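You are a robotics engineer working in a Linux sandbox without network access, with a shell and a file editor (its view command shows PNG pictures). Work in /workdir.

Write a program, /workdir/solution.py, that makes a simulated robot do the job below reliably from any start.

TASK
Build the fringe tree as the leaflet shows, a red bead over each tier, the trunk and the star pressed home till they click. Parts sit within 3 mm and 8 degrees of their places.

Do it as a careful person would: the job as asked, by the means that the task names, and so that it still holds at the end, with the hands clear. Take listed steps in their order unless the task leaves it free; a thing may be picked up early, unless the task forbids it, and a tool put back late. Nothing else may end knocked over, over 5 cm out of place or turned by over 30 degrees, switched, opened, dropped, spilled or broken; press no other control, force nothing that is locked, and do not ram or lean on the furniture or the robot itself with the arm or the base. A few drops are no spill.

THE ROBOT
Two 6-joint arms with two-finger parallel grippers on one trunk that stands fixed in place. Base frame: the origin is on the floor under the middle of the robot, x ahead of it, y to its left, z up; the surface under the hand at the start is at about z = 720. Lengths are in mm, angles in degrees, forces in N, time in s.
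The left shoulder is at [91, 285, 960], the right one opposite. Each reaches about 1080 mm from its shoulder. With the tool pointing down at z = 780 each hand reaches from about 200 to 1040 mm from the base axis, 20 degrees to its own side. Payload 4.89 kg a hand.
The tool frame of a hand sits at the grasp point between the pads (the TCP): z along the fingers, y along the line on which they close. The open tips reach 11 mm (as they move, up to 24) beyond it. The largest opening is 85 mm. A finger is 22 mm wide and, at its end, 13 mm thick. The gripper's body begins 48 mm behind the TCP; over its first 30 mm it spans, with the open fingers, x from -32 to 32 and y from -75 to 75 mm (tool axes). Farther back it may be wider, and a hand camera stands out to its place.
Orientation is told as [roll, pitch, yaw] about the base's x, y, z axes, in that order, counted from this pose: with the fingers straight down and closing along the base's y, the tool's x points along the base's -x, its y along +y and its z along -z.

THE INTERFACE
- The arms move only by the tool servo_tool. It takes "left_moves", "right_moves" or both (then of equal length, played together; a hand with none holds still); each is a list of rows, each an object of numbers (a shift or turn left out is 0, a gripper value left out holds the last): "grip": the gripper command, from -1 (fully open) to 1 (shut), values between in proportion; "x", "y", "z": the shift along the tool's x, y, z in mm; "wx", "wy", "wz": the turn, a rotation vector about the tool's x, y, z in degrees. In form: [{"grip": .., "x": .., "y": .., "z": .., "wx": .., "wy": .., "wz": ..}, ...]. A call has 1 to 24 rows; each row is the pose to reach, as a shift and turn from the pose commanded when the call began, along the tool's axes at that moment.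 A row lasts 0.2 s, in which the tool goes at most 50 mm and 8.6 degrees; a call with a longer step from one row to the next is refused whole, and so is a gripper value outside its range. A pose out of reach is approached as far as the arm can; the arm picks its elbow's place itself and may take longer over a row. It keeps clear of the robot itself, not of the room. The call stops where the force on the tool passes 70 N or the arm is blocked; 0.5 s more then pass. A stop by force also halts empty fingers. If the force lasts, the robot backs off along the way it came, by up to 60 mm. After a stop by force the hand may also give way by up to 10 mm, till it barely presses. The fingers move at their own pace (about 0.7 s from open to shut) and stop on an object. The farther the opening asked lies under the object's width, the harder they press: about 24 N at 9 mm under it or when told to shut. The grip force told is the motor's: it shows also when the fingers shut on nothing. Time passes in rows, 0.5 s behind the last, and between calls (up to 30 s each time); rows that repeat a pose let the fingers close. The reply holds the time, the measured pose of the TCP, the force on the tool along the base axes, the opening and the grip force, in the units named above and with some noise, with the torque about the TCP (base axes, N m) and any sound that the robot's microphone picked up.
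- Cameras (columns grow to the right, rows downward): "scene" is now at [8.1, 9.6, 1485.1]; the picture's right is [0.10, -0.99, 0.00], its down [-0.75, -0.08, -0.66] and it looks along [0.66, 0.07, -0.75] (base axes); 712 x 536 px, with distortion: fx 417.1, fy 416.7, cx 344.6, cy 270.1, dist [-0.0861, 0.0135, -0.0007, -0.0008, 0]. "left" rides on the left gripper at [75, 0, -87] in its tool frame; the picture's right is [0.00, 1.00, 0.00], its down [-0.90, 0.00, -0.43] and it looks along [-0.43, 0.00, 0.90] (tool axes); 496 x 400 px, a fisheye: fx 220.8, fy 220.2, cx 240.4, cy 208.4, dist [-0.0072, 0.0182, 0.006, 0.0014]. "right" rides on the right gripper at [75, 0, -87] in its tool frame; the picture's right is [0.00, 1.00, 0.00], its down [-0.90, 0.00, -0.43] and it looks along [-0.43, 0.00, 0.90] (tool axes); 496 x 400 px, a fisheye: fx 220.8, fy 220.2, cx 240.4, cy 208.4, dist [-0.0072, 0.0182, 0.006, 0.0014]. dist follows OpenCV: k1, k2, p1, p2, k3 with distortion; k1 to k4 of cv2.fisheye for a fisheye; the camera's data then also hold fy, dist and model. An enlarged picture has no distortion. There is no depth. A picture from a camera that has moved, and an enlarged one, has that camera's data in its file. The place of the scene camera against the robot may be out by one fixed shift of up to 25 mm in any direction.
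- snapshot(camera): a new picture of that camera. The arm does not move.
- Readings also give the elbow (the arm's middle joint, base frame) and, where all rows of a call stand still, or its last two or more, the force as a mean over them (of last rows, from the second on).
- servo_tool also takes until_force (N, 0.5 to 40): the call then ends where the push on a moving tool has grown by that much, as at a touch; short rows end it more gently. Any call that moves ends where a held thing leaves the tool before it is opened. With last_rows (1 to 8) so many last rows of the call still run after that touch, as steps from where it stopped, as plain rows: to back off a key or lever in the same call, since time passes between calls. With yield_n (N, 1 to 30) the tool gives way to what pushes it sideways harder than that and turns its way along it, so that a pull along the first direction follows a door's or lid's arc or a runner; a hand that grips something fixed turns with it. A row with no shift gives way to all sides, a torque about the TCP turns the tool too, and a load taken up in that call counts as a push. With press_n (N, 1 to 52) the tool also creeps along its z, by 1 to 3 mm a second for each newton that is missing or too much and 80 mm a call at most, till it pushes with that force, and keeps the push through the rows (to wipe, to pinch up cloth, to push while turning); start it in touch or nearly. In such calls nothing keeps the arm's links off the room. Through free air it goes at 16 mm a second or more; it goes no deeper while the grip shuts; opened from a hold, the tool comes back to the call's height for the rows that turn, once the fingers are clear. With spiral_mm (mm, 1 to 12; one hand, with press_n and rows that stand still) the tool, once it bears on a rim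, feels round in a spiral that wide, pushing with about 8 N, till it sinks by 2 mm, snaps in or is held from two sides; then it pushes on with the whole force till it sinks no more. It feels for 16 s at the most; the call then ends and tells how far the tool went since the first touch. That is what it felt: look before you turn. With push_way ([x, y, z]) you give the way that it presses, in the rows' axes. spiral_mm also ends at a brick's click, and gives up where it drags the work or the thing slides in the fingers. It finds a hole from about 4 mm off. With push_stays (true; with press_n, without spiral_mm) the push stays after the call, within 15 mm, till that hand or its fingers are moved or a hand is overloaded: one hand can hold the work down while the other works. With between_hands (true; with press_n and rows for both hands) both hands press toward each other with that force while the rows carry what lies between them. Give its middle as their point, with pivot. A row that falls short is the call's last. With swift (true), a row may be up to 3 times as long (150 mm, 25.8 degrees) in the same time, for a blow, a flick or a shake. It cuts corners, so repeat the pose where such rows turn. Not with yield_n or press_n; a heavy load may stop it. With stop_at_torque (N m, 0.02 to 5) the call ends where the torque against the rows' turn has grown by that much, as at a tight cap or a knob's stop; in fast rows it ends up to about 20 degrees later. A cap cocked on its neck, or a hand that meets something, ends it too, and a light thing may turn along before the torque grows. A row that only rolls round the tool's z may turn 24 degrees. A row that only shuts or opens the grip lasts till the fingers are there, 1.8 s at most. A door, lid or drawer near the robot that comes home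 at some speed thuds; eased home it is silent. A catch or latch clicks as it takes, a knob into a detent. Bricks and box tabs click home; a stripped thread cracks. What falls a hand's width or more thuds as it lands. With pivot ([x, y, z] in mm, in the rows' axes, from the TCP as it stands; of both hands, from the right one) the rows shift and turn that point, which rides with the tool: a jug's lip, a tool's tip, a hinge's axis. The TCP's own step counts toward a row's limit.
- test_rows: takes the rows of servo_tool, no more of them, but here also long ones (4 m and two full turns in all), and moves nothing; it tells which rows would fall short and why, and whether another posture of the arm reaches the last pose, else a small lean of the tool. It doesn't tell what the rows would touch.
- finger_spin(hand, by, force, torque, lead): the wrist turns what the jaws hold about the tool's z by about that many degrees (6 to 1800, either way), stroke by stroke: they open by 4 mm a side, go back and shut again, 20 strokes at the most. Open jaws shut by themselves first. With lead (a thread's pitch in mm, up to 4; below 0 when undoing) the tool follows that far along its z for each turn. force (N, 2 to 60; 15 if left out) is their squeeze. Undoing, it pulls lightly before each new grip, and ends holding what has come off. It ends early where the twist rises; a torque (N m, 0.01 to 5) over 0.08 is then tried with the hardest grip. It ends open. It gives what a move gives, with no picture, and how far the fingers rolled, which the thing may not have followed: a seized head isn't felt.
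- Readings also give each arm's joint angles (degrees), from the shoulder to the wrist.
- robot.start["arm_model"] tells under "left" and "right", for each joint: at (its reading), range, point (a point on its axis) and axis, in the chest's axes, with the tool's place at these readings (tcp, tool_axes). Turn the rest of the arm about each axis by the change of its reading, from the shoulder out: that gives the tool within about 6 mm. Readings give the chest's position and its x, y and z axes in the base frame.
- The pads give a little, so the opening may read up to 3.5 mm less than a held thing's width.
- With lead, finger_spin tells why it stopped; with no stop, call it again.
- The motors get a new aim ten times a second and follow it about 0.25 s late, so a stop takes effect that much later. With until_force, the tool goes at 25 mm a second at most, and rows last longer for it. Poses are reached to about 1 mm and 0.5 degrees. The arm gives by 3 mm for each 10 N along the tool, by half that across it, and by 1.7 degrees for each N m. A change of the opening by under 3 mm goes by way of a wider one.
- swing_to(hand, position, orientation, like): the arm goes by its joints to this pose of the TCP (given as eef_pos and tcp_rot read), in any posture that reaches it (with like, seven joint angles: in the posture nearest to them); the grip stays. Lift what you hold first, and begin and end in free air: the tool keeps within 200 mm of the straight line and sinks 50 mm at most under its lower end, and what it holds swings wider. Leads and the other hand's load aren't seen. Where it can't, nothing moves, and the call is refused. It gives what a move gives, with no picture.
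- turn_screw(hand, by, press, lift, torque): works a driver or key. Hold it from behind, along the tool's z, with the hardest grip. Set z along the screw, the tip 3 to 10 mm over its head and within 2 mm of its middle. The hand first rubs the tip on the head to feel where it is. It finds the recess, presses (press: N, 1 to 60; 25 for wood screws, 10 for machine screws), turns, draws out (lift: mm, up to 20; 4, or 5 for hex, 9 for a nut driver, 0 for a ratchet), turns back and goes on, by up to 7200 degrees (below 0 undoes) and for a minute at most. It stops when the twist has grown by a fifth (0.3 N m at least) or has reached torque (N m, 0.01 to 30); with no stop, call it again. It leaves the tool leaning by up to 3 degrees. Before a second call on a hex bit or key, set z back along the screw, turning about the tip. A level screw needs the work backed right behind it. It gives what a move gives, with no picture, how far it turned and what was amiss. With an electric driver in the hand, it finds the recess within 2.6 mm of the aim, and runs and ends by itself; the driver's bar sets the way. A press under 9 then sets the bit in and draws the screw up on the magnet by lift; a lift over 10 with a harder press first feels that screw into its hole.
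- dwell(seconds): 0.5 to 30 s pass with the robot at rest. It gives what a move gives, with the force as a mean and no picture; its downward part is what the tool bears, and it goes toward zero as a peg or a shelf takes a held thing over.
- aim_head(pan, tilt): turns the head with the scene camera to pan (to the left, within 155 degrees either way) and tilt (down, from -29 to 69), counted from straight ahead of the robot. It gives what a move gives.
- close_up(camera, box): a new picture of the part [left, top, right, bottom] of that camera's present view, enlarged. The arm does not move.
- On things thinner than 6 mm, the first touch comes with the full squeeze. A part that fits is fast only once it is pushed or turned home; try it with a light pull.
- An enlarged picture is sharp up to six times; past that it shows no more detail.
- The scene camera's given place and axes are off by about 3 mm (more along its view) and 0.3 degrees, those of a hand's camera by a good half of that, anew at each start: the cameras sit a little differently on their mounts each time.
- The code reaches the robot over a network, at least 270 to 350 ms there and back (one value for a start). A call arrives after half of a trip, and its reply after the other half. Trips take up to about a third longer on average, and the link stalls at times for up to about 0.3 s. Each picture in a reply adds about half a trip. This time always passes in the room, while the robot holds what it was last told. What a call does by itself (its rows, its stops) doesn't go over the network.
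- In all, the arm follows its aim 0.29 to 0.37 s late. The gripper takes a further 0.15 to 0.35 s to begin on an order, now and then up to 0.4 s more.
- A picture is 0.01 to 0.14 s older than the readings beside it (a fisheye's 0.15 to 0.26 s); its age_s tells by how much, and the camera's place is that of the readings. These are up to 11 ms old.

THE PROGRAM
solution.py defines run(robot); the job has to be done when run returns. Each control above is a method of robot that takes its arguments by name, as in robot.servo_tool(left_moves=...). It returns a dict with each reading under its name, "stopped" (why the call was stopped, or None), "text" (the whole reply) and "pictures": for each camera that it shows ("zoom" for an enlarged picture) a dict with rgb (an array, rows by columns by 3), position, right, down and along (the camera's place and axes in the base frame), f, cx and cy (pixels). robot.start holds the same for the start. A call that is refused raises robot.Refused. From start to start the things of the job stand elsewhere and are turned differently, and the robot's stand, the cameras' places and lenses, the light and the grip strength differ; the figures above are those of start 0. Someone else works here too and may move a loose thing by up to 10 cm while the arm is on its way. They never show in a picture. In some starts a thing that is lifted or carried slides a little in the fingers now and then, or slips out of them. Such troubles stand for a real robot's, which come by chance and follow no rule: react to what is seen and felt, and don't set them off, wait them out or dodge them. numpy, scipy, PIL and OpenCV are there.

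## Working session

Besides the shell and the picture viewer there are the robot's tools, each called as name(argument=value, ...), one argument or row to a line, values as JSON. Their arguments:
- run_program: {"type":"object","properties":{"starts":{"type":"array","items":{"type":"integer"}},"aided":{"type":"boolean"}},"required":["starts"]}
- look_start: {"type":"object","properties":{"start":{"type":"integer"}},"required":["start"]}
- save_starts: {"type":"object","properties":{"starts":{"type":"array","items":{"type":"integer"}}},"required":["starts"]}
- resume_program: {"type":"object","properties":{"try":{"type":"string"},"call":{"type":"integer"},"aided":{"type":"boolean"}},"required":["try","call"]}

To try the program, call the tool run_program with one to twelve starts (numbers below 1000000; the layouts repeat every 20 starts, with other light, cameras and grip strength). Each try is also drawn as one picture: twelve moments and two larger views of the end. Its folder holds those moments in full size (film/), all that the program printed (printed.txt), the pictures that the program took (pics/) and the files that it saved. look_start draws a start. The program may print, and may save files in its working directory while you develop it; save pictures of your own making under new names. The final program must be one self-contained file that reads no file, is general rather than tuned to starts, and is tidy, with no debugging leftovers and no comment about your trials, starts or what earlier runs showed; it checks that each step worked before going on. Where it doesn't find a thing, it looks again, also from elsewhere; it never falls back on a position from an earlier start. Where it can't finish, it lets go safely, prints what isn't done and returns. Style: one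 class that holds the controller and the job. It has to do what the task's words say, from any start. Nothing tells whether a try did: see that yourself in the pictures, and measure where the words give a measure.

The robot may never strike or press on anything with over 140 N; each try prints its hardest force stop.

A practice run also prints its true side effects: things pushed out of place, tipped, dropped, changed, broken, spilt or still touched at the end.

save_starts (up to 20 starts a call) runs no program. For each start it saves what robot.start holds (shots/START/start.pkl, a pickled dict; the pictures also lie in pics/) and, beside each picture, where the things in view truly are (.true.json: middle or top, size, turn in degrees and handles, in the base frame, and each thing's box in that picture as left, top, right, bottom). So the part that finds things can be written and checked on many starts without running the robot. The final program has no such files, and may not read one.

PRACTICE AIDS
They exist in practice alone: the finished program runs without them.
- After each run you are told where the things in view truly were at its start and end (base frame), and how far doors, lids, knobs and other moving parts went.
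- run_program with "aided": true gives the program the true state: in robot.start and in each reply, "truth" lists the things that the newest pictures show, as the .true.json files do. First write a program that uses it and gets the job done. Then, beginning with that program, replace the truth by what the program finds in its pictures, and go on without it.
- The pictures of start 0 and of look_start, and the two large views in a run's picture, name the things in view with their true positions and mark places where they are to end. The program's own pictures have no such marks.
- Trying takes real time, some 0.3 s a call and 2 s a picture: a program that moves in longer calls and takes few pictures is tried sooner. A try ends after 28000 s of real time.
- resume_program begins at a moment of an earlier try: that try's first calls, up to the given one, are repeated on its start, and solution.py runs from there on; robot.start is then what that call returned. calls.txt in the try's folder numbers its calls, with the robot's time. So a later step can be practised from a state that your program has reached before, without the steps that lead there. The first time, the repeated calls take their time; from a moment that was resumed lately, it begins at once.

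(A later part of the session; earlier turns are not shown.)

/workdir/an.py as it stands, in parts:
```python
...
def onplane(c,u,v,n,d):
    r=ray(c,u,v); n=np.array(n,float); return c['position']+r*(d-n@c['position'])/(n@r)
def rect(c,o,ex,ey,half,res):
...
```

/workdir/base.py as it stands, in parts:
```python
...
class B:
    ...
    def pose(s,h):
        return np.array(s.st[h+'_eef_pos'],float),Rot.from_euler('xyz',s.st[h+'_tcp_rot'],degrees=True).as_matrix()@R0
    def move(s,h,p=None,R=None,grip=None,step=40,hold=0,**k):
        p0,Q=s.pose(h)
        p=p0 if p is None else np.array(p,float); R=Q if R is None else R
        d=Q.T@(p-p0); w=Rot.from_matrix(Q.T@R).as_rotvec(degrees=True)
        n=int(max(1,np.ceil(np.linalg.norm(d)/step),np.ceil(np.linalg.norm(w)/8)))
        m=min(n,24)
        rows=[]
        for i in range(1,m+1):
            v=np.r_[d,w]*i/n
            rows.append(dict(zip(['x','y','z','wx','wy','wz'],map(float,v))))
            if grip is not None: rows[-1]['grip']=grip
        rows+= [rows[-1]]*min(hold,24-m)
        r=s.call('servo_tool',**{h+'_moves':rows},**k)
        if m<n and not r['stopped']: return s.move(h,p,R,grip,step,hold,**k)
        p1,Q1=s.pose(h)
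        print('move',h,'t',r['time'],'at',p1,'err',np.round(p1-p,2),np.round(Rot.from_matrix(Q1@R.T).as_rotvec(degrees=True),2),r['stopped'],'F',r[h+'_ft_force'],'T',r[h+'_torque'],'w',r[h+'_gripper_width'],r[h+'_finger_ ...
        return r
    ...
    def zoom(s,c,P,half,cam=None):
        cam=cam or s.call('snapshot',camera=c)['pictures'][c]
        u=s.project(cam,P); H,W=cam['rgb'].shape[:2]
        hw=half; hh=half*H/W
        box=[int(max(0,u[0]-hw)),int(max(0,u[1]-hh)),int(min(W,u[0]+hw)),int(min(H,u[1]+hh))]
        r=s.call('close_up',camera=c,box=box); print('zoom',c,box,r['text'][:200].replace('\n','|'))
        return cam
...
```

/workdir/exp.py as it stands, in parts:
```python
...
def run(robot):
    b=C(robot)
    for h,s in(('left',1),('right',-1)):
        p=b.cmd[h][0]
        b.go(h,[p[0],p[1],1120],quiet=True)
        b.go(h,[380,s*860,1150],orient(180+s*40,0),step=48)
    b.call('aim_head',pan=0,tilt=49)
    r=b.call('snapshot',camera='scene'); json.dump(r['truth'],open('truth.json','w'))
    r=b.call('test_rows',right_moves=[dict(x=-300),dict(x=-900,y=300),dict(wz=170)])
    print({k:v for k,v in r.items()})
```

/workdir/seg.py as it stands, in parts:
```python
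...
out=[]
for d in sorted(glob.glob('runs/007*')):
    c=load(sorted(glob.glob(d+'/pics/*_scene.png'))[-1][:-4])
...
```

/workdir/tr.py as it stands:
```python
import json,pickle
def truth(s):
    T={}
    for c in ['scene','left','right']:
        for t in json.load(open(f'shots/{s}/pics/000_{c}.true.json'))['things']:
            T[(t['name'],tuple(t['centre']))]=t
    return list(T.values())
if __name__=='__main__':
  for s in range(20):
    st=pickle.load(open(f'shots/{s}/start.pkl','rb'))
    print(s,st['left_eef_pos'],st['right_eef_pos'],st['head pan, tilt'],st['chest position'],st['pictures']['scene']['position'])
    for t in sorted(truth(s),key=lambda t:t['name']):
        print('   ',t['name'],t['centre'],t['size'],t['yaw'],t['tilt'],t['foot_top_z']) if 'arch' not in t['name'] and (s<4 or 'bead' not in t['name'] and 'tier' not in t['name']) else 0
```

View /tmp/a.png

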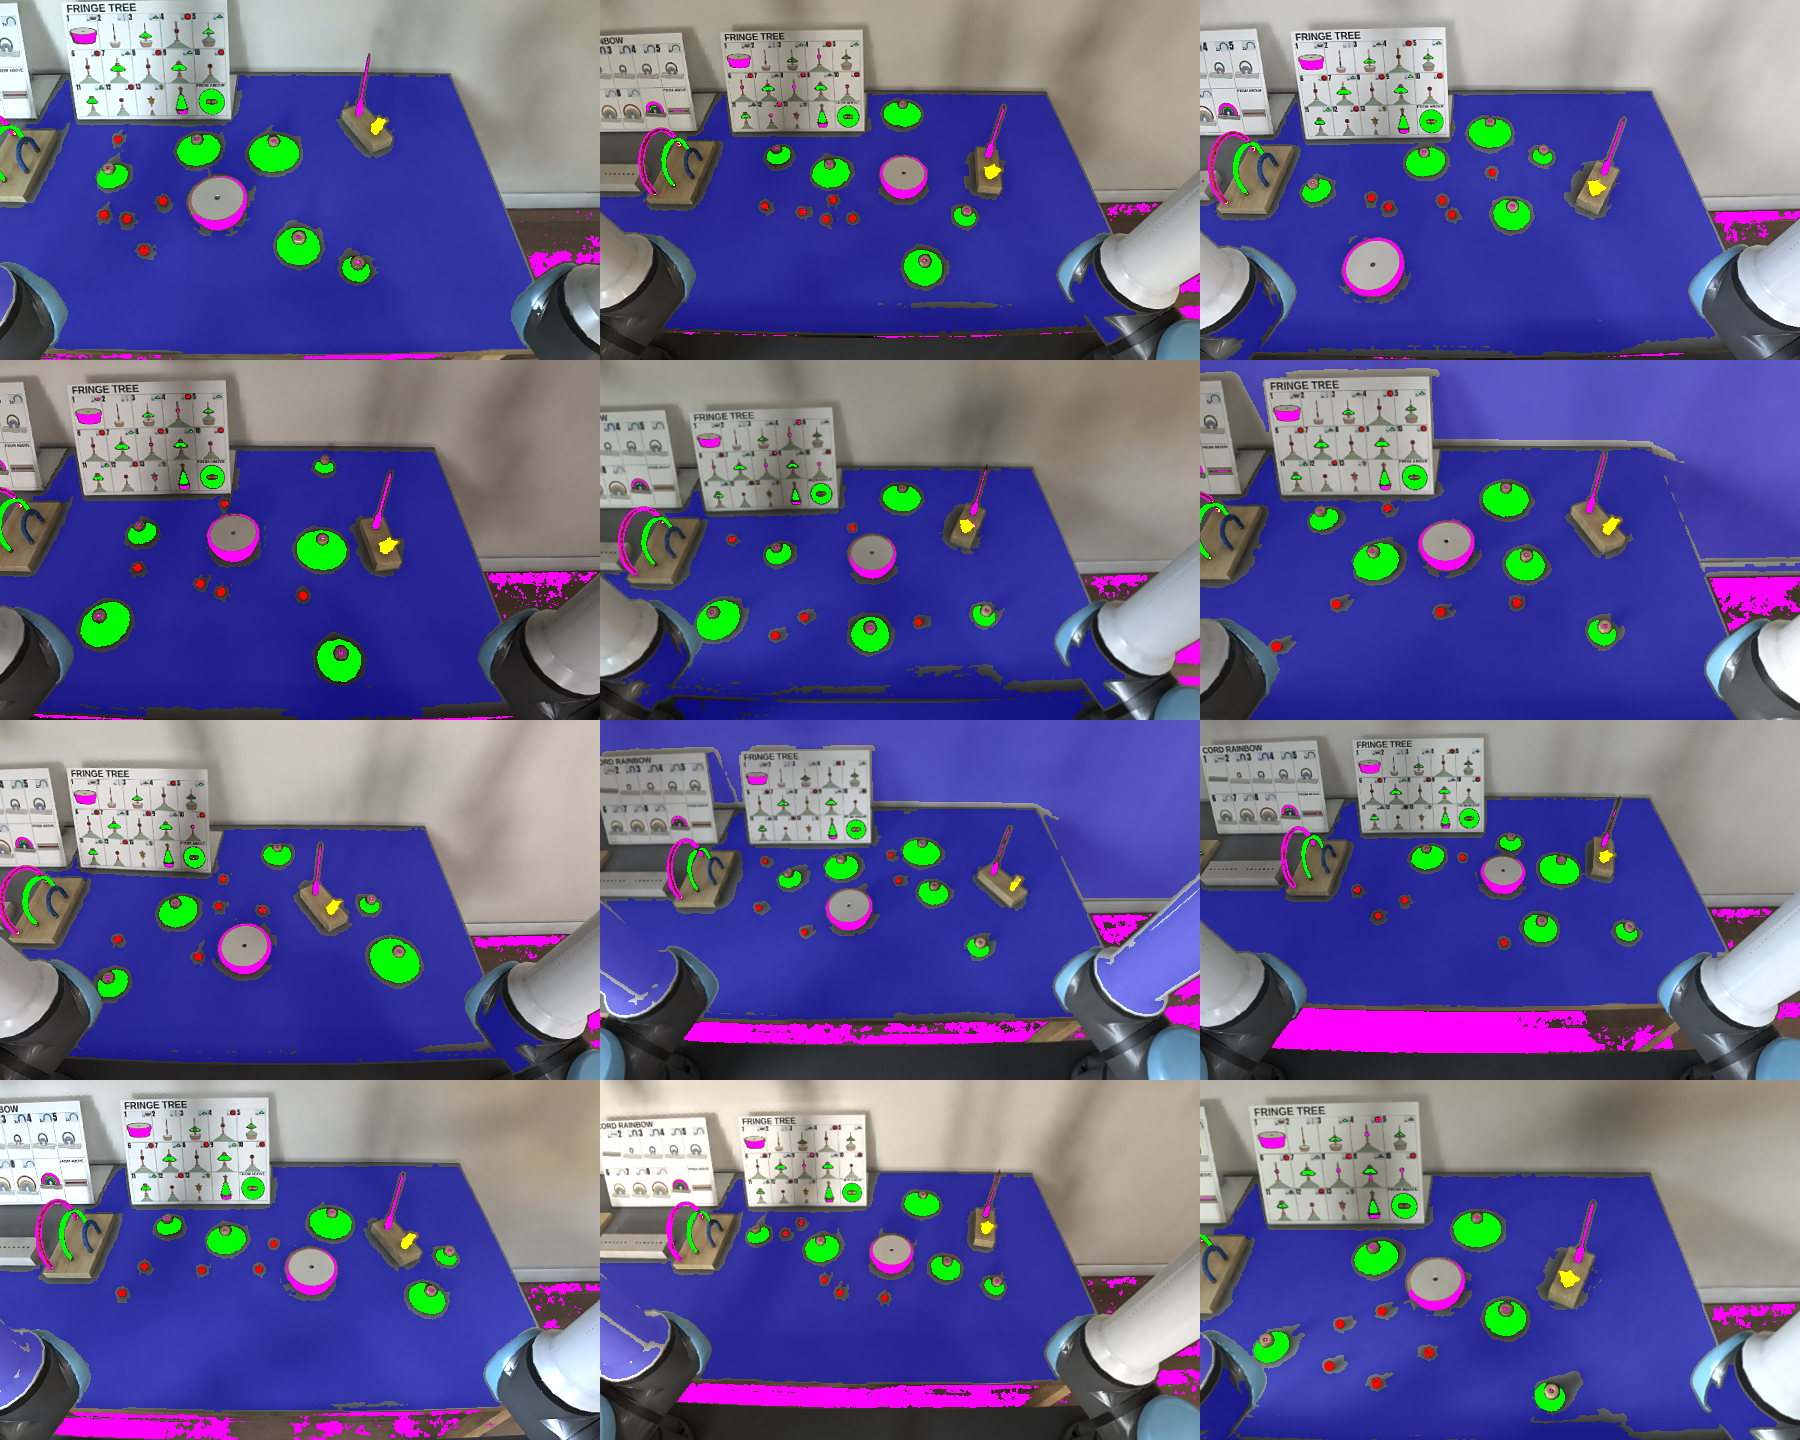

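```bash
cd /workdir; cat > core.py <<'E'
"""Builds the fringe tree: trunk, five tiers with a bead over each, and the star.

The scene camera maps the table; a hand camera measures each part by fitting its
outline, on the table and again in the fingers. Parts are held with the hand
leaning, so that the trunk passes in front of the gripper while a part is led
all the way down to its seat.
"""
import cv2
import numpy as np
from scipy import ndimage
from scipy.spatial.transform import Rotation

HANDS = {'left': 1, 'right': -1}
UP = np.array([0., 0., 1.])
TOOL_DOWN = np.diag([-1., 1., -1.])
CAMERA_PLACE = np.array([75., 0., -87.])
CAMERA_AXES = np.array([[0., 1., 0.], [-.9026, 0., -.4304], [-.4304, 0., .9026]])
LEAN = 50.
SHUT = 0.

# The kit, in mm. A part's origin is the lower end of its bore or foot.
TIERS = {'largest tier': (66., 48.), 'large tier': (57., 44.), 'medium tier': (48., 40.),
         'small tier': (39., 36.), 'smallest tier': (30., 33.)}
HUB, BEAD = 12., 15.
STAND_TOP, HOLDER_TOP = 46., 30.
FOOT, COLLAR_TOP, SHOULDER, TRUNK = 24., 64., 201.5, 212.

# Colours as log(red / green), log(blue / green) against the table's grey.
COLOURS = {'red': (1.1, -.15), 'tan': (.25, -.35), 'green': (-.35, -.45), 'brown': (.45, -.45),
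           'yellow': (.25, -1.2), 'plaster': (.04, -.08)}

# The hand as spheres (x, y, z, radius) in tool axes, without its fingertips.
HAND_BODY = np.array(
    [(0, side * y, z, r) for side in (-1, 1)
     for y, z, r in ((42, -20, 14), (70, -38, 17), (72, -62, 17), (68, -86, 17), (20, -35, 20), (20, -70, 27))]
    + [(0, 0, z, 40) for z in (-110, -150, -190)]
    + [(-40, 0, -98, 21), (-40, 0, -122, 21), (84, 0, -104, 23), (55, 0, -116, 10)], float)


def lathe(*profile):
    """Points on the rings (radius, z) of a convex turned body."""
    angle = np.linspace(0, 2 * np.pi, 60, endpoint=False)
    return np.vstack([np.column_stack([r * np.cos(angle), r * np.sin(angle), np.full(60, z)])
                      for r, z in profile])


def star_point(index):
    """The corners of one of the star's five points."""
    angle = np.radians(72 * index + np.array([-36, 0, 36, 0]))
    radius = np.array([13.3, 28, 13.3, 0])
    return np.array([(r * np.sin(a), y, 31 + r * np.cos(a)) for r, a in zip(radius, angle) for y in (-6, 6)])


# A shape is a list of convex pieces (points, colour, 1 for a solid or -1 for a hole).
SHAPES = {
    'stand': [(lathe((56.2, 0)), 'plaster', 1)],
    'bead': [(lathe((7.3, 0), (9.4, 3), (10.3, 6), (10.3, 9), (9.4, 12), (7.3, BEAD)), 'red', 1),
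             (lathe((4.5, BEAD - 1.1)), 'red', -1)],
    'trunk': [(lathe((4, 0), (5, 1), (5, FOOT)), 'brown', 1), (lathe((9, FOOT), (9, COLLAR_TOP)), 'brown', 1)]
    + [(lathe((4, low), (4, high)), 'brown', 1) for low, high in ((COLLAR_TOP, 140), (140, SHOULDER))]
    + [(lathe((2.5, SHOULDER), (2.5, TRUNK - 1.4), (1.3, TRUNK)), 'brown', 1)],
    'star': [(star_point(i), 'yellow', 1) for i in range(5)] + [(lathe((8, 0), (8, 11.5), (5, 17)), 'yellow', 1)],
    **{name: [(lathe((12.5, 2), (12.5, HUB - 1.4), (11.1, HUB)), 'tan', 1),
              (lathe((15, 0), (radius, HUB - height + 1)), 'green', 1)]
       for name, (radius, height) in TIERS.items()},
}

# For each part: its width between the pads, and the height at which their lower corner meets its axis.
GRASPS = {'bead': (20.5, 1.2), 'trunk': (8., COLLAR_TOP + 2.5), 'star': (12., 19.),
          **{name: (25., 3.2) for name in TIERS}}


def unit(vector):
    return vector / np.linalg.norm(vector, axis=-1, keepdims=True)


def turned(vector):
    """The rotation matrix of a rotation vector in degrees."""
    return Rotation.from_rotvec(vector, degrees=True).as_matrix()


def turn_of(matrix):
    return Rotation.from_matrix(matrix).as_rotvec(degrees=True)


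def leaning(azimuth, lean=LEAN):
    """Tool axes with the fingers leaning toward the azimuth and the camera on top."""
    return turned(UP * azimuth) @ turned([0, -lean, 0]) @ np.diag([1., -1., -1.])


def azimuth_of(axes):
    return np.degrees(np.arctan2(axes[0, 1], -axes[1, 1]))


def tilt_of(axes):
    return np.degrees(np.arccos(np.clip(axes[2, 2], -1, 1)))


class FringeTree:
    """The controller and the job."""

    def __init__(self, robot):
        self.robot = robot
        self.state = dict(robot.start)
        self.lenses = dict(robot.start['pictures'])
        self.arms = {hand: self.measure_arm(robot.start['arm_model'][hand]) for hand in HANDS}
        self.mount_error = {camera: np.zeros(6) for camera in self.lenses}
        self.grey = {camera: self.grey_of(view) for camera, view in self.lenses.items()}
        self.table = 720.
        self.things = []
        self.holder = []
        self.unknown = None
        self.stand = None
        self.trunk = None
        self.stack = 0.
        self.hand = 'right'
        self.held = None
        self.clicked = False

    # ------------------------------------------------------------------ motion

    def call(self, control, **arguments):
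        reply = getattr(self.robot, control)(**arguments)
        self.state.update(reply)
        self.clicked |= 'click' in reply['text']
        return reply

    def pose(self, hand=None):
        hand = hand or self.hand
        axes = Rotation.from_euler('xyz', self.state[hand + '_tcp_rot'], degrees=True).as_matrix() @ TOOL_DOWN
        return np.array(self.state[hand + '_eef_pos'], float), axes

    def opening(self):
        return self.state[self.hand + '_gripper_width']

    def rows_for(self, poses, opening=None):
        origin, axes = self.pose()
        rows = []
        for place, aim in poses:
            values = np.r_[axes.T @ (place - origin), turn_of(axes.T @ aim)]
            rows.append(dict(zip(('x', 'y', 'z', 'wx', 'wy', 'wz'), map(float, values))))
            if opening is not None:
                rows[-1]['grip'] = float(np.clip(1 - opening / 42.5, -1, 1))
        return rows

    def play(self, poses, opening=None, **options):
        """Runs through the poses, a row each; tells whether the arm was stopped on the way."""
        calls = int(np.ceil(len(poses) / 22))
        for indices in np.array_split(np.arange(len(poses)), calls):
            rows = self.rows_for([poses[i] for i in indices], opening)
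            if self.call('servo_tool', **{self.hand + '_moves': rows}, **options)['stopped']:
                return True
        return False

    @staticmethod
    def line(start, end, speed):
        """Poses a row apart on the straight way between two poses."""
        turn = turn_of(start[1].T @ end[1])
        count = int(np.ceil(max(np.linalg.norm(end[0] - start[0]) * 5 / speed, np.linalg.norm(turn) / 7, 1e-3)))
        return [(start[0] + (end[0] - start[0]) * t, start[1] @ turned(turn * t))
                for t in np.arange(1, count + 1) / count]

    def move(self, place, axes=None, speed=120., opening=None, **options):
        """A straight move that comes to rest; tells whether it was stopped."""
        start = self.pose()
        poses = self.line(start, (place, start[1] if axes is None else axes), speed)
        return self.play(poses + poses[-1:], opening, **options)

    def settle(self, place, axes, tolerance=.6):
        """Corrects what is left of the arm's error after a move."""
        for _ in range(3):
            error = place - self.pose()[0]
            if np.linalg.norm(error * [1, 1, .7]) < tolerance:
                break
            self.move(place, axes, 40)

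    def set_opening(self, opening):
        self.play([self.pose()], opening)

    def swing(self, start, end, speed):
        """Poses that take the wrist round the shoulder without winding it past its stop."""
        arm = self.arms[self.hand]
        polar, wound = [], []
        for place, axes in (start, end):
            wrist = place - axes[:, 2] * arm['hand'] - arm['base']
            polar.append(np.array([np.hypot(*wrist[:2]), np.arctan2(wrist[1], wrist[0])]))
            heading = np.degrees(self.heading(self.hand, wrist))
            wound.append(heading + (azimuth_of(axes) - heading) % 360)
        spin = wound[1] - wound[0]
        rest = turn_of(start[1].T @ turned(-UP * spin) @ end[1])

        def at(t):
            axes = turned(UP * spin * t) @ start[1] @ turned(rest * t)
            radius, angle = polar[0] + (polar[1] - polar[0]) * t
            place = arm['base'] + radius * np.array([np.cos(angle), np.sin(angle), 0]) + axes[:, 2] * arm['hand']
            place[2] = start[0][2] + (end[0][2] - start[0][2]) * t
            return place, axes

        longest = np.linalg.norm(np.diff([at(t)[0] for t in np.linspace(0, 1, 11)], axis=0), axis=1).max() * 10
        count = int(np.ceil(max(longest * 5 / speed, np.hypot(spin, np.linalg.norm(rest)) / 7.5, 1e-3)))
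        return [at(t) for t in np.arange(1, count + 1) / count]

    def route(self, place, axes, speed):
        """The lowest way up, over and down to a pose that keeps clear of everything."""
        start = self.pose()
        for height in np.arange(max(start[0][2], place[2]), self.table + 520, 40):
            first, last = (np.r_[start[0][:2], height], start[1]), (np.r_[place[:2], height], axes)
            over = self.swing(first, last, speed)
            margin = min(30, self.clearance(self.hand, *first), self.clearance(self.hand, *last)) - 3
            if all(self.clearance(self.hand, *pose) > max(margin, 12) for pose in over):
                rise = self.line(start, first, speed) if height > start[0][2] + 1 else []
                return rise + over + self.line(last, (place, axes), speed)
        raise RuntimeError('there is no free way for the %s arm' % self.hand)

    def travel(self, place, axes, opening=None):
        poses = self.route(place, axes, 130 if self.held else 210)
        if self.play(poses + poses[-1:], opening) or np.linalg.norm(self.pose()[0] - place) > 10:
            raise RuntimeError('the %s arm was stopped on its way' % self.hand)

    def park(self):
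        """Takes the working arm up and aside, out of the scene camera's view of the table."""
        side = HANDS[self.hand]
        place = self.arms[self.hand]['base'] + [540, side * 150, 240]
        if np.linalg.norm(self.pose()[0] - place) > 15:
            self.travel(place, leaning(180 + side * 100, 0))

    def use(self, hand):
        if hand != self.hand:
            self.park()
            self.hand = hand

    # ------------------------------------------------------------------ reach and clearance

    def measure_arm(self, model):
        point, axis = np.array(model['point']), np.array(model['axis'])
        along = point - np.outer((point - point[0]) @ axis[1], axis[1])
        wrist = point[6] + axis[6] * ((point[5] - point[6]) @ axis[6])
        return {'base': point[0] + self.state['chest position'],
                'upper': np.linalg.norm(along[3] - along[1]), 'fore': np.linalg.norm(along[4] - along[3]),
                'offset': abs((point[5] - point[0]) @ axis[1]), 'link': np.linalg.norm(wrist - point[5]),
                'hand': np.linalg.norm(wrist - model['tcp'])}

    def heading(self, hand, wrist):
        offset = min(1, self.arms[hand]['offset'] / np.hypot(*wrist[:2]))
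        return np.arctan2(wrist[1], wrist[0]) + HANDS[hand] * np.arcsin(offset)

    def skeleton(self, hand, place, axes):
        """The hand and arm as spheres, and the ease of the posture: 1 at best, under 0 out of reach."""
        arm = self.arms[hand]
        wrist = place - axes[:, 2] * arm['hand']
        heading = self.heading(hand, wrist - arm['base'])
        across = np.array([-np.sin(heading), np.cos(heading), 0])
        link = unit(np.cross(axes[:, 2], across))
        middle = wrist - link * arm['link']
        outer = middle + across * HANDS[hand] * arm['offset']
        span = np.linalg.norm(outer - arm['base'])
        out = (outer - arm['base']) / span
        foot = np.clip((span ** 2 + arm['upper'] ** 2 - arm['fore'] ** 2) / (2 * span), -arm['upper'], arm['upper'])
        elbow = arm['base'] + out * foot + np.cross(out, across) * np.sqrt(arm['upper'] ** 2 - foot ** 2)
        inward = -across * HANDS[hand] * arm['offset']
        bones = [(wrist + axes[:, 2] * 40, wrist - axes[:, 2] * 20, 3), (wrist, middle - link * 20, 4),
                 (middle, outer - inward * .15, 5), (outer, elbow, 10), (elbow + inward, arm['base'] + inward, 6)]
        spheres = [np.column_stack([place + HAND_BODY[:, :3] @ axes.T, HAND_BODY[:, 3]])]
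        spheres += [np.column_stack([np.linspace(a, b, n), np.full(n, 45)]) for a, b, n in bones]
        wind = abs((azimuth_of(axes) - np.degrees(heading) + 180) % 360 - 180)
        ahead = (outer - arm['base']) @ np.cross(across, UP)
        ease = min(1, (arm['upper'] + arm['fore'] - 12 - span) / 60, (ahead - 130) / 120, (wind - 12) / 15)
        return np.vstack(spheres), ease

    def obstacles(self, ignore=None):
        """Everything known on the table as upright cylinders (x, y, radius, top)."""
        found = [(0, 0, 140, 1700)] + [(*arm['base'][:2], 90, arm['base'][2]) for arm in self.arms.values()]
        found += [(*place[:2], 43, self.table + HOLDER_TOP + 10) for place in self.holder]
        if self.stand is not None:
            found.append((*self.stand[:2], 63, self.stand[2]))
        if self.trunk:
            place = self.trunk[0]
            found.append((*place[:2], 9, place[2] + TRUNK))
            if self.stack:
                found.append((*place[:2], 67, place[2] + COLLAR_TOP + min(self.stack, 15)))
                found.append((*place[:2], 45, place[2] + COLLAR_TOP + self.stack))
        for thing in self.things:
            if thing is not ignore:
                found += self.bulk(thing['name'], thing['place'], thing['axes'])
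        return np.array(found, float)

    @staticmethod
    def bulk(name, place, axes):
        """A part as a few upright cylinders."""
        if name in TIERS:
            radius, height = TIERS[name]
            rings = [(radius, HUB - height * .7), (radius * .65, HUB - height * .45), (radius * .35 + 5, HUB)]
        else:
            rings = {'bead': [(11, BEAD)], 'star': [(28, 40), (10, 59)],
                     'trunk': [(9, z) for z in np.linspace(0, TRUNK, 9)]}[name]
        slant = np.hypot(*axes[2, :2])
        return [(*(place + axes[:, 2] * z)[:2], r, place[2] + axes[2, 2] * z + r * slant) for r, z in rings]

    def clearance(self, hand, place, axes, target=None):
        """The least gap in mm between the arm, with its load, and the table, the things and the other arm.

        With a target, the fingers are at work on it or on the tree, and don't count.
        """
        spheres, ease = self.skeleton(hand, place, axes)
        if ease < 0:
            return -100.
        spheres = spheres[:-6]
        if target is None:
            tips = [(0, y, 10, 18) for y in (-1, 1) * np.array(self.state[hand + '_gripper_width'] / 2)]
            tips += self.load_spheres() if hand == self.hand else []
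            tips = np.array(tips, float)
            spheres = np.vstack([np.column_stack([place + tips[:, :3] @ axes.T, tips[:, 3]]), spheres])
        posts = self.obstacles(target)
        aside = np.linalg.norm(spheres[:, None, :2] - posts[:, :2], axis=2) - posts[:, 2]
        gaps = np.hypot(aside.clip(0), (spheres[:, None, 2] - posts[:, 3]).clip(0)).min(axis=1)
        other = next(name for name in HANDS if name != hand)
        beside = self.skeleton(other, *self.pose(other))[0]
        apart = (np.linalg.norm(spheres[:, None, :3] - beside[:, :3], axis=2) - beside[:, 3]).min(axis=1) - 25
        gaps = np.minimum.reduce([gaps, apart, spheres[:, 2] - self.table + 10, self.gap_to_unknown(spheres)])
        return float((gaps - spheres[:, 3]).min())

    def load_spheres(self):
        if not self.held:
            return []
        name, place, axes = self.held
        if name in TIERS:
            radius, height = TIERS[name]
            points = [(*point, 12) for point in lathe((radius - 10, HUB - height + 10))[::6]]
        else:
            points = {'bead': [(0, 0, 7, 12)], 'star': [(0, 0, 28, 30)],
                      'trunk': [(0, 0, z, 12) for z in np.linspace(5, TRUNK, 8)]}[name]
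        return [(*(place + axes @ point[:3]), point[3]) for point in points]

    def gap_to_unknown(self, spheres):
        """The gap to places that weren't seen as bare table, where something as tall as a leaflet may stand."""
        if self.unknown is None:
            aside = np.zeros(len(spheres))
        else:
            aside = ndimage.map_coordinates(self.unknown, (spheres[:, :2] + [0, 1000]).T / 10, order=1, mode='nearest')
        return np.hypot(aside, (spheres[:, 2] - self.table - 270).clip(0)) + 15

    def feasible(self, hand, poses):
        """Asks the robot whether this arm reaches the poses."""
        working, self.hand = self.hand, hand
        way = self.swing(self.pose(), poses[0], 500)[1::3] + list(poses)
        rows = self.rows_for(way[-24:])
        self.hand = working
        try:
            return 'fall short' not in self.call('test_rows', **{hand + '_moves': rows})['text']
        except self.robot.Refused:
            return True

    # ------------------------------------------------------------------ pictures

    @staticmethod
    def tones(view, blur=.7):
        """A picture as two log colour ratios and log brightness."""
        level = np.log(cv2.GaussianBlur(view['rgb'].astype(np.float32), (0, 0), blur) + 6)
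        return np.dstack([level[..., 0] - level[..., 1], level[..., 2] - level[..., 1], level.mean(axis=2)])

    def grey_of(self, view):
        tones = self.tones(view)
        height, width = tones.shape[:2]
        rows = slice(height // 2, height * 3 // 4) if view.get('model') != 'fisheye' else slice(height // 8, height // 2)
        return np.r_[np.median(tones[rows, width // 4:width * 3 // 4, :2].reshape(-1, 2), axis=0), 0]

    def prepared(self, picture, camera):
        """A picture with its camera's pose corrected and its colours set against the table."""
        error = self.mount_error[camera]
        axes = np.array([picture['right'], picture['down'], picture['along']], float)
        shift = error[:3] if camera == 'scene' else axes.T @ error[:3]
        return dict(picture, place=picture['position'] + shift, axes=turned(error[3:]).T @ axes,
                    tones=(self.tones(picture) - self.grey[camera]).astype(np.float32))

    def snapshot(self, camera):
        self.lenses[camera] = self.call('snapshot', camera=camera)['pictures'][camera]
        return self.prepared(self.lenses[camera], camera)

    def zoom(self, camera, point, half):
        """An enlarged picture of what lies within half mm of a point."""
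        lens = self.lenses[camera]
        if camera == 'scene':
            view = self.prepared(lens, camera)
        else:
            place, axes = self.pose(camera)
            view = dict(lens, place=place + axes @ CAMERA_PLACE, axes=CAMERA_AXES @ axes.T)
        height, width = lens['rgb'].shape[:2]
        middle = self.project(view, point[None])[0]
        size = np.clip(lens['f'] * np.arctan2(half, np.linalg.norm(point - view['place'])), height / 12, height * .3)
        size = np.array([size * width / height, size])
        middle = np.clip(middle, size, [width, height] - size)
        box = [int(value) for value in np.r_[middle - size, middle + size]]
        return self.prepared(self.call('close_up', camera=camera, box=box)['pictures']['zoom'], camera)

    @staticmethod
    def project(view, points):
        local = (points - view['place']) @ view['axes'].T
        flat = local[:, :2] / np.maximum(local[:, 2:], 1e-3)
        radius = np.linalg.norm(flat, axis=1, keepdims=True) + 1e-9
        if view.get('model') == 'fisheye':
            angle = np.arctan(radius)
            flat = flat * angle / radius * np.polyval([*view['dist'][::-1], 1], angle ** 2)
        elif view.get('dist') is not None:
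            flat = flat * np.polyval([view['dist'][1], view['dist'][0], 1], radius ** 2)
        return flat * [view['f'], view.get('fy', view['f'])] + [view['cx'], view['cy']]

    @staticmethod
    def ground(view, pixels, height):
        """Where the rays through some pixels meet a level plane."""
        lens = np.array([[view['f'], 0, view['cx']], [0, view.get('fy', view['f']), view['cy']], [0, 0, 1]])
        undo = cv2.fisheye.undistortPoints if view.get('model') == 'fisheye' else cv2.undistortPoints
        flat = undo(np.array(pixels, float).reshape(-1, 1, 2), lens, np.array(view.get('dist', [0.] * 4), float))
        rays = np.column_stack([flat[:, 0], np.ones(len(flat))]) @ view['axes']
        return view['place'] + rays * (height - view['place'][2]) / np.minimum(rays[:, 2:], -1e-3)

    # ------------------------------------------------------------------ fitting outlines

    def outline(self, view, name, place, axes, span):
        """Samples of a part's outline: points of the part, outward normals in the picture, colours."""
        pieces = []
        for points, colour, sign in SHAPES[name]:
            world = place + points @ axes.T
            depth = (world - view['place']) @ view['axes'][2]
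            facing = (view['place'] - world[0]) @ axes[:, 2] > .3 * depth[0]
            if depth.min() > 12 and (sign > 0 or facing):
                pixels = self.project(view, world)
                order = cv2.convexHull(pixels.astype(np.float32), returnPoints=False).ravel()
                pieces.append((points[order], pixels[order], depth[order], colour, sign))
        samples = [(np.zeros((0, 3)), np.zeros((0, 2)), np.zeros(0, str))]
        for index, (points, pixels, depth, colour, sign) in enumerate(pieces):
            sides = np.roll(pixels, -1, axis=0) - pixels
            lengths = np.linalg.norm(sides, axis=1) + 1e-9
            ends = np.cumsum(lengths)
            marks = np.linspace(0, ends[-1], int(np.clip(ends[-1] / 4, 16, 110)), endpoint=False)
            side = np.searchsorted(ends, marks, 'right')
            after = (side + 1) % len(points)
            share = 1 - (ends[side] - marks) / lengths[side]
            spots = pixels[side] + sides[side] * share[:, None]
            share = share * depth[side] / (share * depth[side] + (1 - share) * depth[after])
            on_part = points[side] + (points[after] - points[side]) * share[:, None]
            normals = sign * sides[side][:, ::-1] * [1, -1] / lengths[side, None]
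            keep = (spots > 5).all(axis=1) & (spots < np.array(view['rgb'].shape[1::-1]) - 6).all(axis=1)
            keep &= (on_part[:, 2] >= span[0]) & (on_part[:, 2] <= span[1])
            for other, (_, cover, _, shade, solid) in enumerate(pieces):
                if other != index and sign > 0 and solid > 0 and (shade == colour or other < index):
                    edges = np.roll(cover, -1, axis=0) - cover
                    to = (spots + normals * 1.5)[:, None] - cover
                    keep &= (edges[:, 0] * to[..., 1] - edges[:, 1] * to[..., 0] < 0).any(axis=1)
            samples.append((on_part[keep], normals[keep], np.full(keep.sum(), colour)))
        return [np.concatenate(column) for column in zip(*samples)]

    @staticmethod
    def sample(image, pixels):
        pixels = pixels.astype(np.float32)
        return cv2.remap(image, pixels[..., 0], pixels[..., 1], cv2.INTER_LINEAR, borderMode=cv2.BORDER_REPLICATE)

    @staticmethod
    def unlike(tones, colour):
        """How far tones are from a colour: 0 if they match it, 1 if they are clearly something else."""
        scale = .25 + .25 * np.hypot(*colour[:2])
        distance = np.linalg.norm(tones[..., :2] - colour[:2], axis=-1)
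        if len(colour) > 2:
            distance = np.hypot(distance, .3 * (tones[..., 2] - colour[2]))
        return np.minimum(distance / scale, 1).astype(np.float32)

    def best_shift(self, view, spots, normals, colours, reach):
        """The shift in the picture, within reach pixels, that lays an outline best on its colours."""
        step = max(1.5, reach / 45)
        line = np.arange(-int(reach / step), int(reach / step) + 1) * step
        shifts = np.stack(np.meshgrid(line, line), axis=-1).reshape(-1, 1, 2)
        score = -np.linalg.norm(shifts[:, 0], axis=1) / reach * .05
        for colour in set(colours):
            image = self.unlike(view['tones'], np.array(COLOURS[colour]))
            chosen = np.flatnonzero(colours == colour)[::max(1, len(spots) // 120)]
            outside, inside = (self.sample(image, shifts + spots[chosen] + normals[chosen] * depth)
                               for depth in (step + 1, -step - 1))
            score += (outside - inside - .3 * inside).mean(axis=1) / len(set(colours))
        return shifts[score.argmax(), 0]

    def edges(self, view, spots, normals, colours, reach):
        """How far along each normal the part's edge lies, and whether there is one."""
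        steps = np.arange(-reach - 4, reach + 4.1, .5)
        pixels = spots[:, None] + normals[:, None] * steps[:, None]
        tones = self.sample(view['tones'], pixels)
        foreign = np.zeros(tones.shape[:2], np.float32)
        for colour in set(colours):
            chosen = colours == colour
            inner = tones[chosen][:, (steps > -5) & (steps < -1)].reshape(-1, 3)
            like = self.unlike(inner, np.array(COLOURS[colour])) < .8
            shade = np.median(inner[like], axis=0) if like.mean() > .15 else np.array(COLOURS[colour])
            foreign[chosen] = self.unlike(tones[chosen], shade)
        smooth = ndimage.uniform_filter1d(foreign, 5, axis=1)
        rise = smooth[:, 8:] - smooth[:, :-8]
        at = (rise[:, 4:-4] - .15 * np.abs(steps[8:-8]) / reach).argmax(axis=1) + 8
        rows = np.arange(len(spots))
        found = (rise[rows, at - 4] > .2) & (smooth[rows, at - 6] < .65)
        rgb = self.sample(view['rgb'].astype(np.float32), pixels)[rows[:, None], at[:, None] + np.arange(-6, 7)]
        slope = np.diff((rgb * (rgb[:, -1:] - rgb[:, :1])).sum(axis=2), axis=1).clip(0) ** 2 + 1e-9
        return steps[at] + (slope * np.arange(-2.75, 3, .5)).sum(axis=1) / slope.sum(axis=1), found

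    def fit(self, views, name, place, axes, slack, reach=5., span=(-99, 999)):
        """Fits a part to its outline in some pictures, starting within reach mm of it.

        The slack tells how far the part may be from the guess along and about its own axes.
        Returns the place, the axes and the share of the outline that was confirmed.
        """
        slack = np.array(slack, float)
        change = np.zeros(6)

        def posed(values):
            return place + axes @ values[:3], axes @ turned(values[3:])

        def pixels(view, points, values):
            origin, frame = posed(values)
            return self.project(view, origin + points @ frame.T)

        for stage, width in enumerate((0, 10, 6, 4, 3, 3)):
            blocks, confirmed = [], []
            for view in views:
                points, normals, colours = self.outline(view, name, *posed(change), span)
                if len(points) < 8:
                    return place, axes, 0.
                spots = pixels(view, points, change)
                scale = view['f'] / np.linalg.norm(posed(change)[0] + posed(change)[1] @ points.mean(axis=0) - view['place'])
                slopes = np.column_stack([((pixels(view, points, change + step) - spots) * normals).sum(axis=1) / .01
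                                          for step in np.eye(6) * .01])
                noise = np.hypot(.5, scale * np.where(colours == 'green', .9, .07))
                if stage == 0:
                    offsets = normals @ self.best_shift(view, spots, normals, colours, max(reach * scale, 3))
                    found = np.ones(len(points), bool)
                    slopes[:, 3:] = 0
                    noise = noise + 2
                else:
                    offsets, found = self.edges(view, spots, normals, colours, width * np.clip(scale / 2, .4, 1))
                blocks.append((slopes, offsets, noise, found / max(1, len(points) / 20)))
                near = found & (np.abs(offsets) < 2.5 * noise)
                confirmed += [near[colours == colour].mean() for colour in set(colours)]
            slopes, offsets, noise, weights = (np.concatenate(column) for column in zip(*blocks))
            step = np.zeros(6)
            for spread in (width + 2, width / 2 + 1, 2, 1.5) if stage else (1e3,):
                weight = weights / noise ** 2 / (1 + ((offsets - slopes @ step) / (spread * noise)) ** 2) ** 2
                step = np.linalg.solve(slopes.T @ (slopes * weight[:, None]) + np.diag(slack ** -2),
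                                       slopes.T @ (weight * offsets) - change / slack ** 2)
            change = change + step
        return (*posed(change), float(np.mean(confirmed)))

    # ------------------------------------------------------------------ the table

    def bare_table(self, view):
        """The mask of the smooth grey surface."""
        tones = cv2.GaussianBlur(view['tones'], (0, 0), .7)
        centre = np.zeros(tones.shape[:2], np.uint8)
        corners = np.array([[x, y, self.table] for x, y in ((330, -300), (330, 300), (700, 300), (700, -300))])
        centre = cv2.fillConvexPoly(centre, self.project(view, corners).astype(np.int32), 1) > 0
        level = tones[..., 2] - np.median(tones[..., 2][centre])
        slope = np.hypot(cv2.Sobel(level, cv2.CV_32F, 1, 0), cv2.Sobel(level, cv2.CV_32F, 0, 1)) / 8
        smooth = (slope < .03) & (np.linalg.norm(tones[..., :2], axis=2) < .18) & (level < .5)
        labels = ndimage.label(ndimage.binary_opening(smooth, np.ones((3, 3))))[0]
        counts = np.bincount(labels[centre], minlength=2)
        counts[0] = 0
        return np.isin(labels, np.flatnonzero(counts > .1 * counts.max()))

    def blobs(self, view, mask, table, height):
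        """Patches of a colour on the table: their outline at a height, width across the view, and near end."""
        for contour in cv2.findContours(mask.astype(np.uint8), cv2.RETR_EXTERNAL, cv2.CHAIN_APPROX_NONE)[0]:
            if len(contour) < 7:
                continue
            points = self.ground(view, contour[:, 0], self.table + height)
            middle = points.mean(axis=0)
            if not 150 < middle[0] < 1080 or abs(middle[1]) > 800:
                continue
            patch = cv2.fillConvexPoly(np.zeros(mask.shape, np.uint8), cv2.convexHull(contour), 1)
            ring = cv2.dilate(patch, np.ones((21, 21))) > cv2.dilate(patch, np.ones((9, 9)))
            away = unit((middle - view['place']) * [1, 1, 0])
            along, across = (points - middle) @ away, (points - middle) @ np.cross(UP, away)
            pixel = np.linalg.norm(middle - view['place']) / view['f']
            yield {'points': points, 'away': away, 'width': np.ptp(across) + pixel, 'length': np.ptp(along) + pixel,
                   'near': middle + away * along.min() + np.cross(UP, away) * (across.min() + across.max()) / 2,
                   'middle': middle, 'free': table[ring].mean(), 'solid': mask[patch > 0].mean()}

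    def read_table(self, view):
        """Finds the stand and the loose parts in a picture of the whole table."""
        red, blue = view['tones'][..., 0], view['tones'][..., 1]
        table = self.bare_table(view)
        level = np.eye(3)
        things, stands = [], []

        def add(name, place, axes=level):
            things.append({'name': name, 'place': place, 'axes': axes})

        for blob in self.blobs(view, (red > .22) & (blue < -.1) & (blue > -.8), table, 25):
            if 95 < blob['width'] < 165 and blob['free'] > .3 and not self.stack:
                guess = np.r_[(blob['near'] + blob['away'] * 55)[:2], self.table + STAND_TOP]
                stands.append(self.fit([view], 'stand', guess, level, (50, 50, .1, .1, .1, .1), 40))
        if stands and max(stand[2] for stand in stands) > .5:
            self.stand = max(stands, key=lambda stand: stand[2])[0]
        for blob in self.blobs(view, (red < -.14) & (blue < -.14), table, 2):
            if 42 < blob['width'] < 160 and blob['free'] > .3 and blob['solid'] > .6:
                fits = {name: self.fit([view], name, np.r_[(blob['near'] + blob['away'] * radius)[:2],
                                                           self.table + height - HUB], level, (30, 30, .1, .1, .1, .1), 8)
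                        for name, (radius, height) in TIERS.items() if abs(2 * radius - blob['width']) < 30}
                name = max(fits, key=lambda name: fits[name][2] - abs(2 * TIERS[name][0] - blob['width']) / 50)
                add(name, fits[name][0])
        for blob in self.blobs(view, (red > .62) & (blue > -.45), table, BEAD / 2):
            if 11 < blob['width'] < 30 and blob['length'] < 42 and blob['free'] > .25:
                add('bead', blob['middle'] - UP * BEAD / 2)
        for blob in self.blobs(view, (blue < -.75) & (red > 0) & (red < .45), table, HOLDER_TOP + 28):
            if 14 < blob['width'] < 80 and blob['length'] > 30 and blob['free'] > .1:
                add('star', blob['middle'] - UP * 28)
        trunks = []
        for blob in self.blobs(view, (red > .25) & (blue < -.1) & (blue > -.8), table, HOLDER_TOP):
            if 10 < blob['width'] < 32 and blob['length'] > 30 and blob['free'] > .1 and not self.trunk:
                guess = blob['near'] + blob['away'] * 9 - UP * FOOT
                trunks.append(self.fit([view], 'trunk', guess, level, (20, 20, .1, .1, .1, .1), 10, (FOOT, TRUNK)))
        if trunks and max(trunk[2] for trunk in trunks) > .35:
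            add('trunk', max(trunks, key=lambda trunk: trunk[2])[0])
        return things, table

    def survey(self):
        """Maps the table with both arms out of the way."""
        self.park()
        view = self.snapshot('scene')
        self.things, table = self.read_table(view)
        if self.trunk:
            self.things = [thing for thing in self.things if np.linalg.norm((thing['place'] - self.stand)[:2]) > 70]
        trunk, star = self.loose('trunk'), self.loose('star')
        if trunk and star:
            self.holder = np.linspace(trunk[0]['place'], star[0]['place'], 3)
        if star and len(self.holder):
            along = self.holder[0] - self.holder[-1]
            star[0]['axes'] = turned(UP * np.degrees(np.arctan2(-along[0], along[1])))
        self.map_unknown(view, table)

    def map_unknown(self, view, table):
        """Keeps, on a 10 mm grid, the distance to whatever is neither bare table nor a part of the kit."""
        known = table.astype(np.uint8)
        for x, y, radius, top in self.obstacles()[3:]:
            post = lathe((radius + 18, self.table), (radius + 18, top + 8)) + [x, y, 0]
            cv2.fillConvexPoly(known, cv2.convexHull(self.project(view, post).astype(np.int32)), 1)
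        x, y = np.mgrid[0:1300:10, -1000:1000:10]
        cells = self.project(view, np.column_stack([x.ravel(), y.ravel(), np.full(x.size, self.table)]))
        free = self.sample(known, cells.reshape(*x.shape, 2)) > 0
        taken = ndimage.binary_opening(~free & (x > 400) | (x > 1150), np.ones((4, 4)))
        self.unknown = ndimage.distance_transform_edt(~taken) * 10

    def loose(self, name):
        return [thing for thing in self.things if thing['name'] == name]

    # ------------------------------------------------------------------ calibration

    def calibrate(self, hand):
        """Finds how a hand camera sits on its mount, by measuring the stand from several sides."""
        self.use(hand)
        stand = self.stand

        def stance(azimuth, lean, distance, ahead=0.):
            axes = leaning(azimuth, lean)
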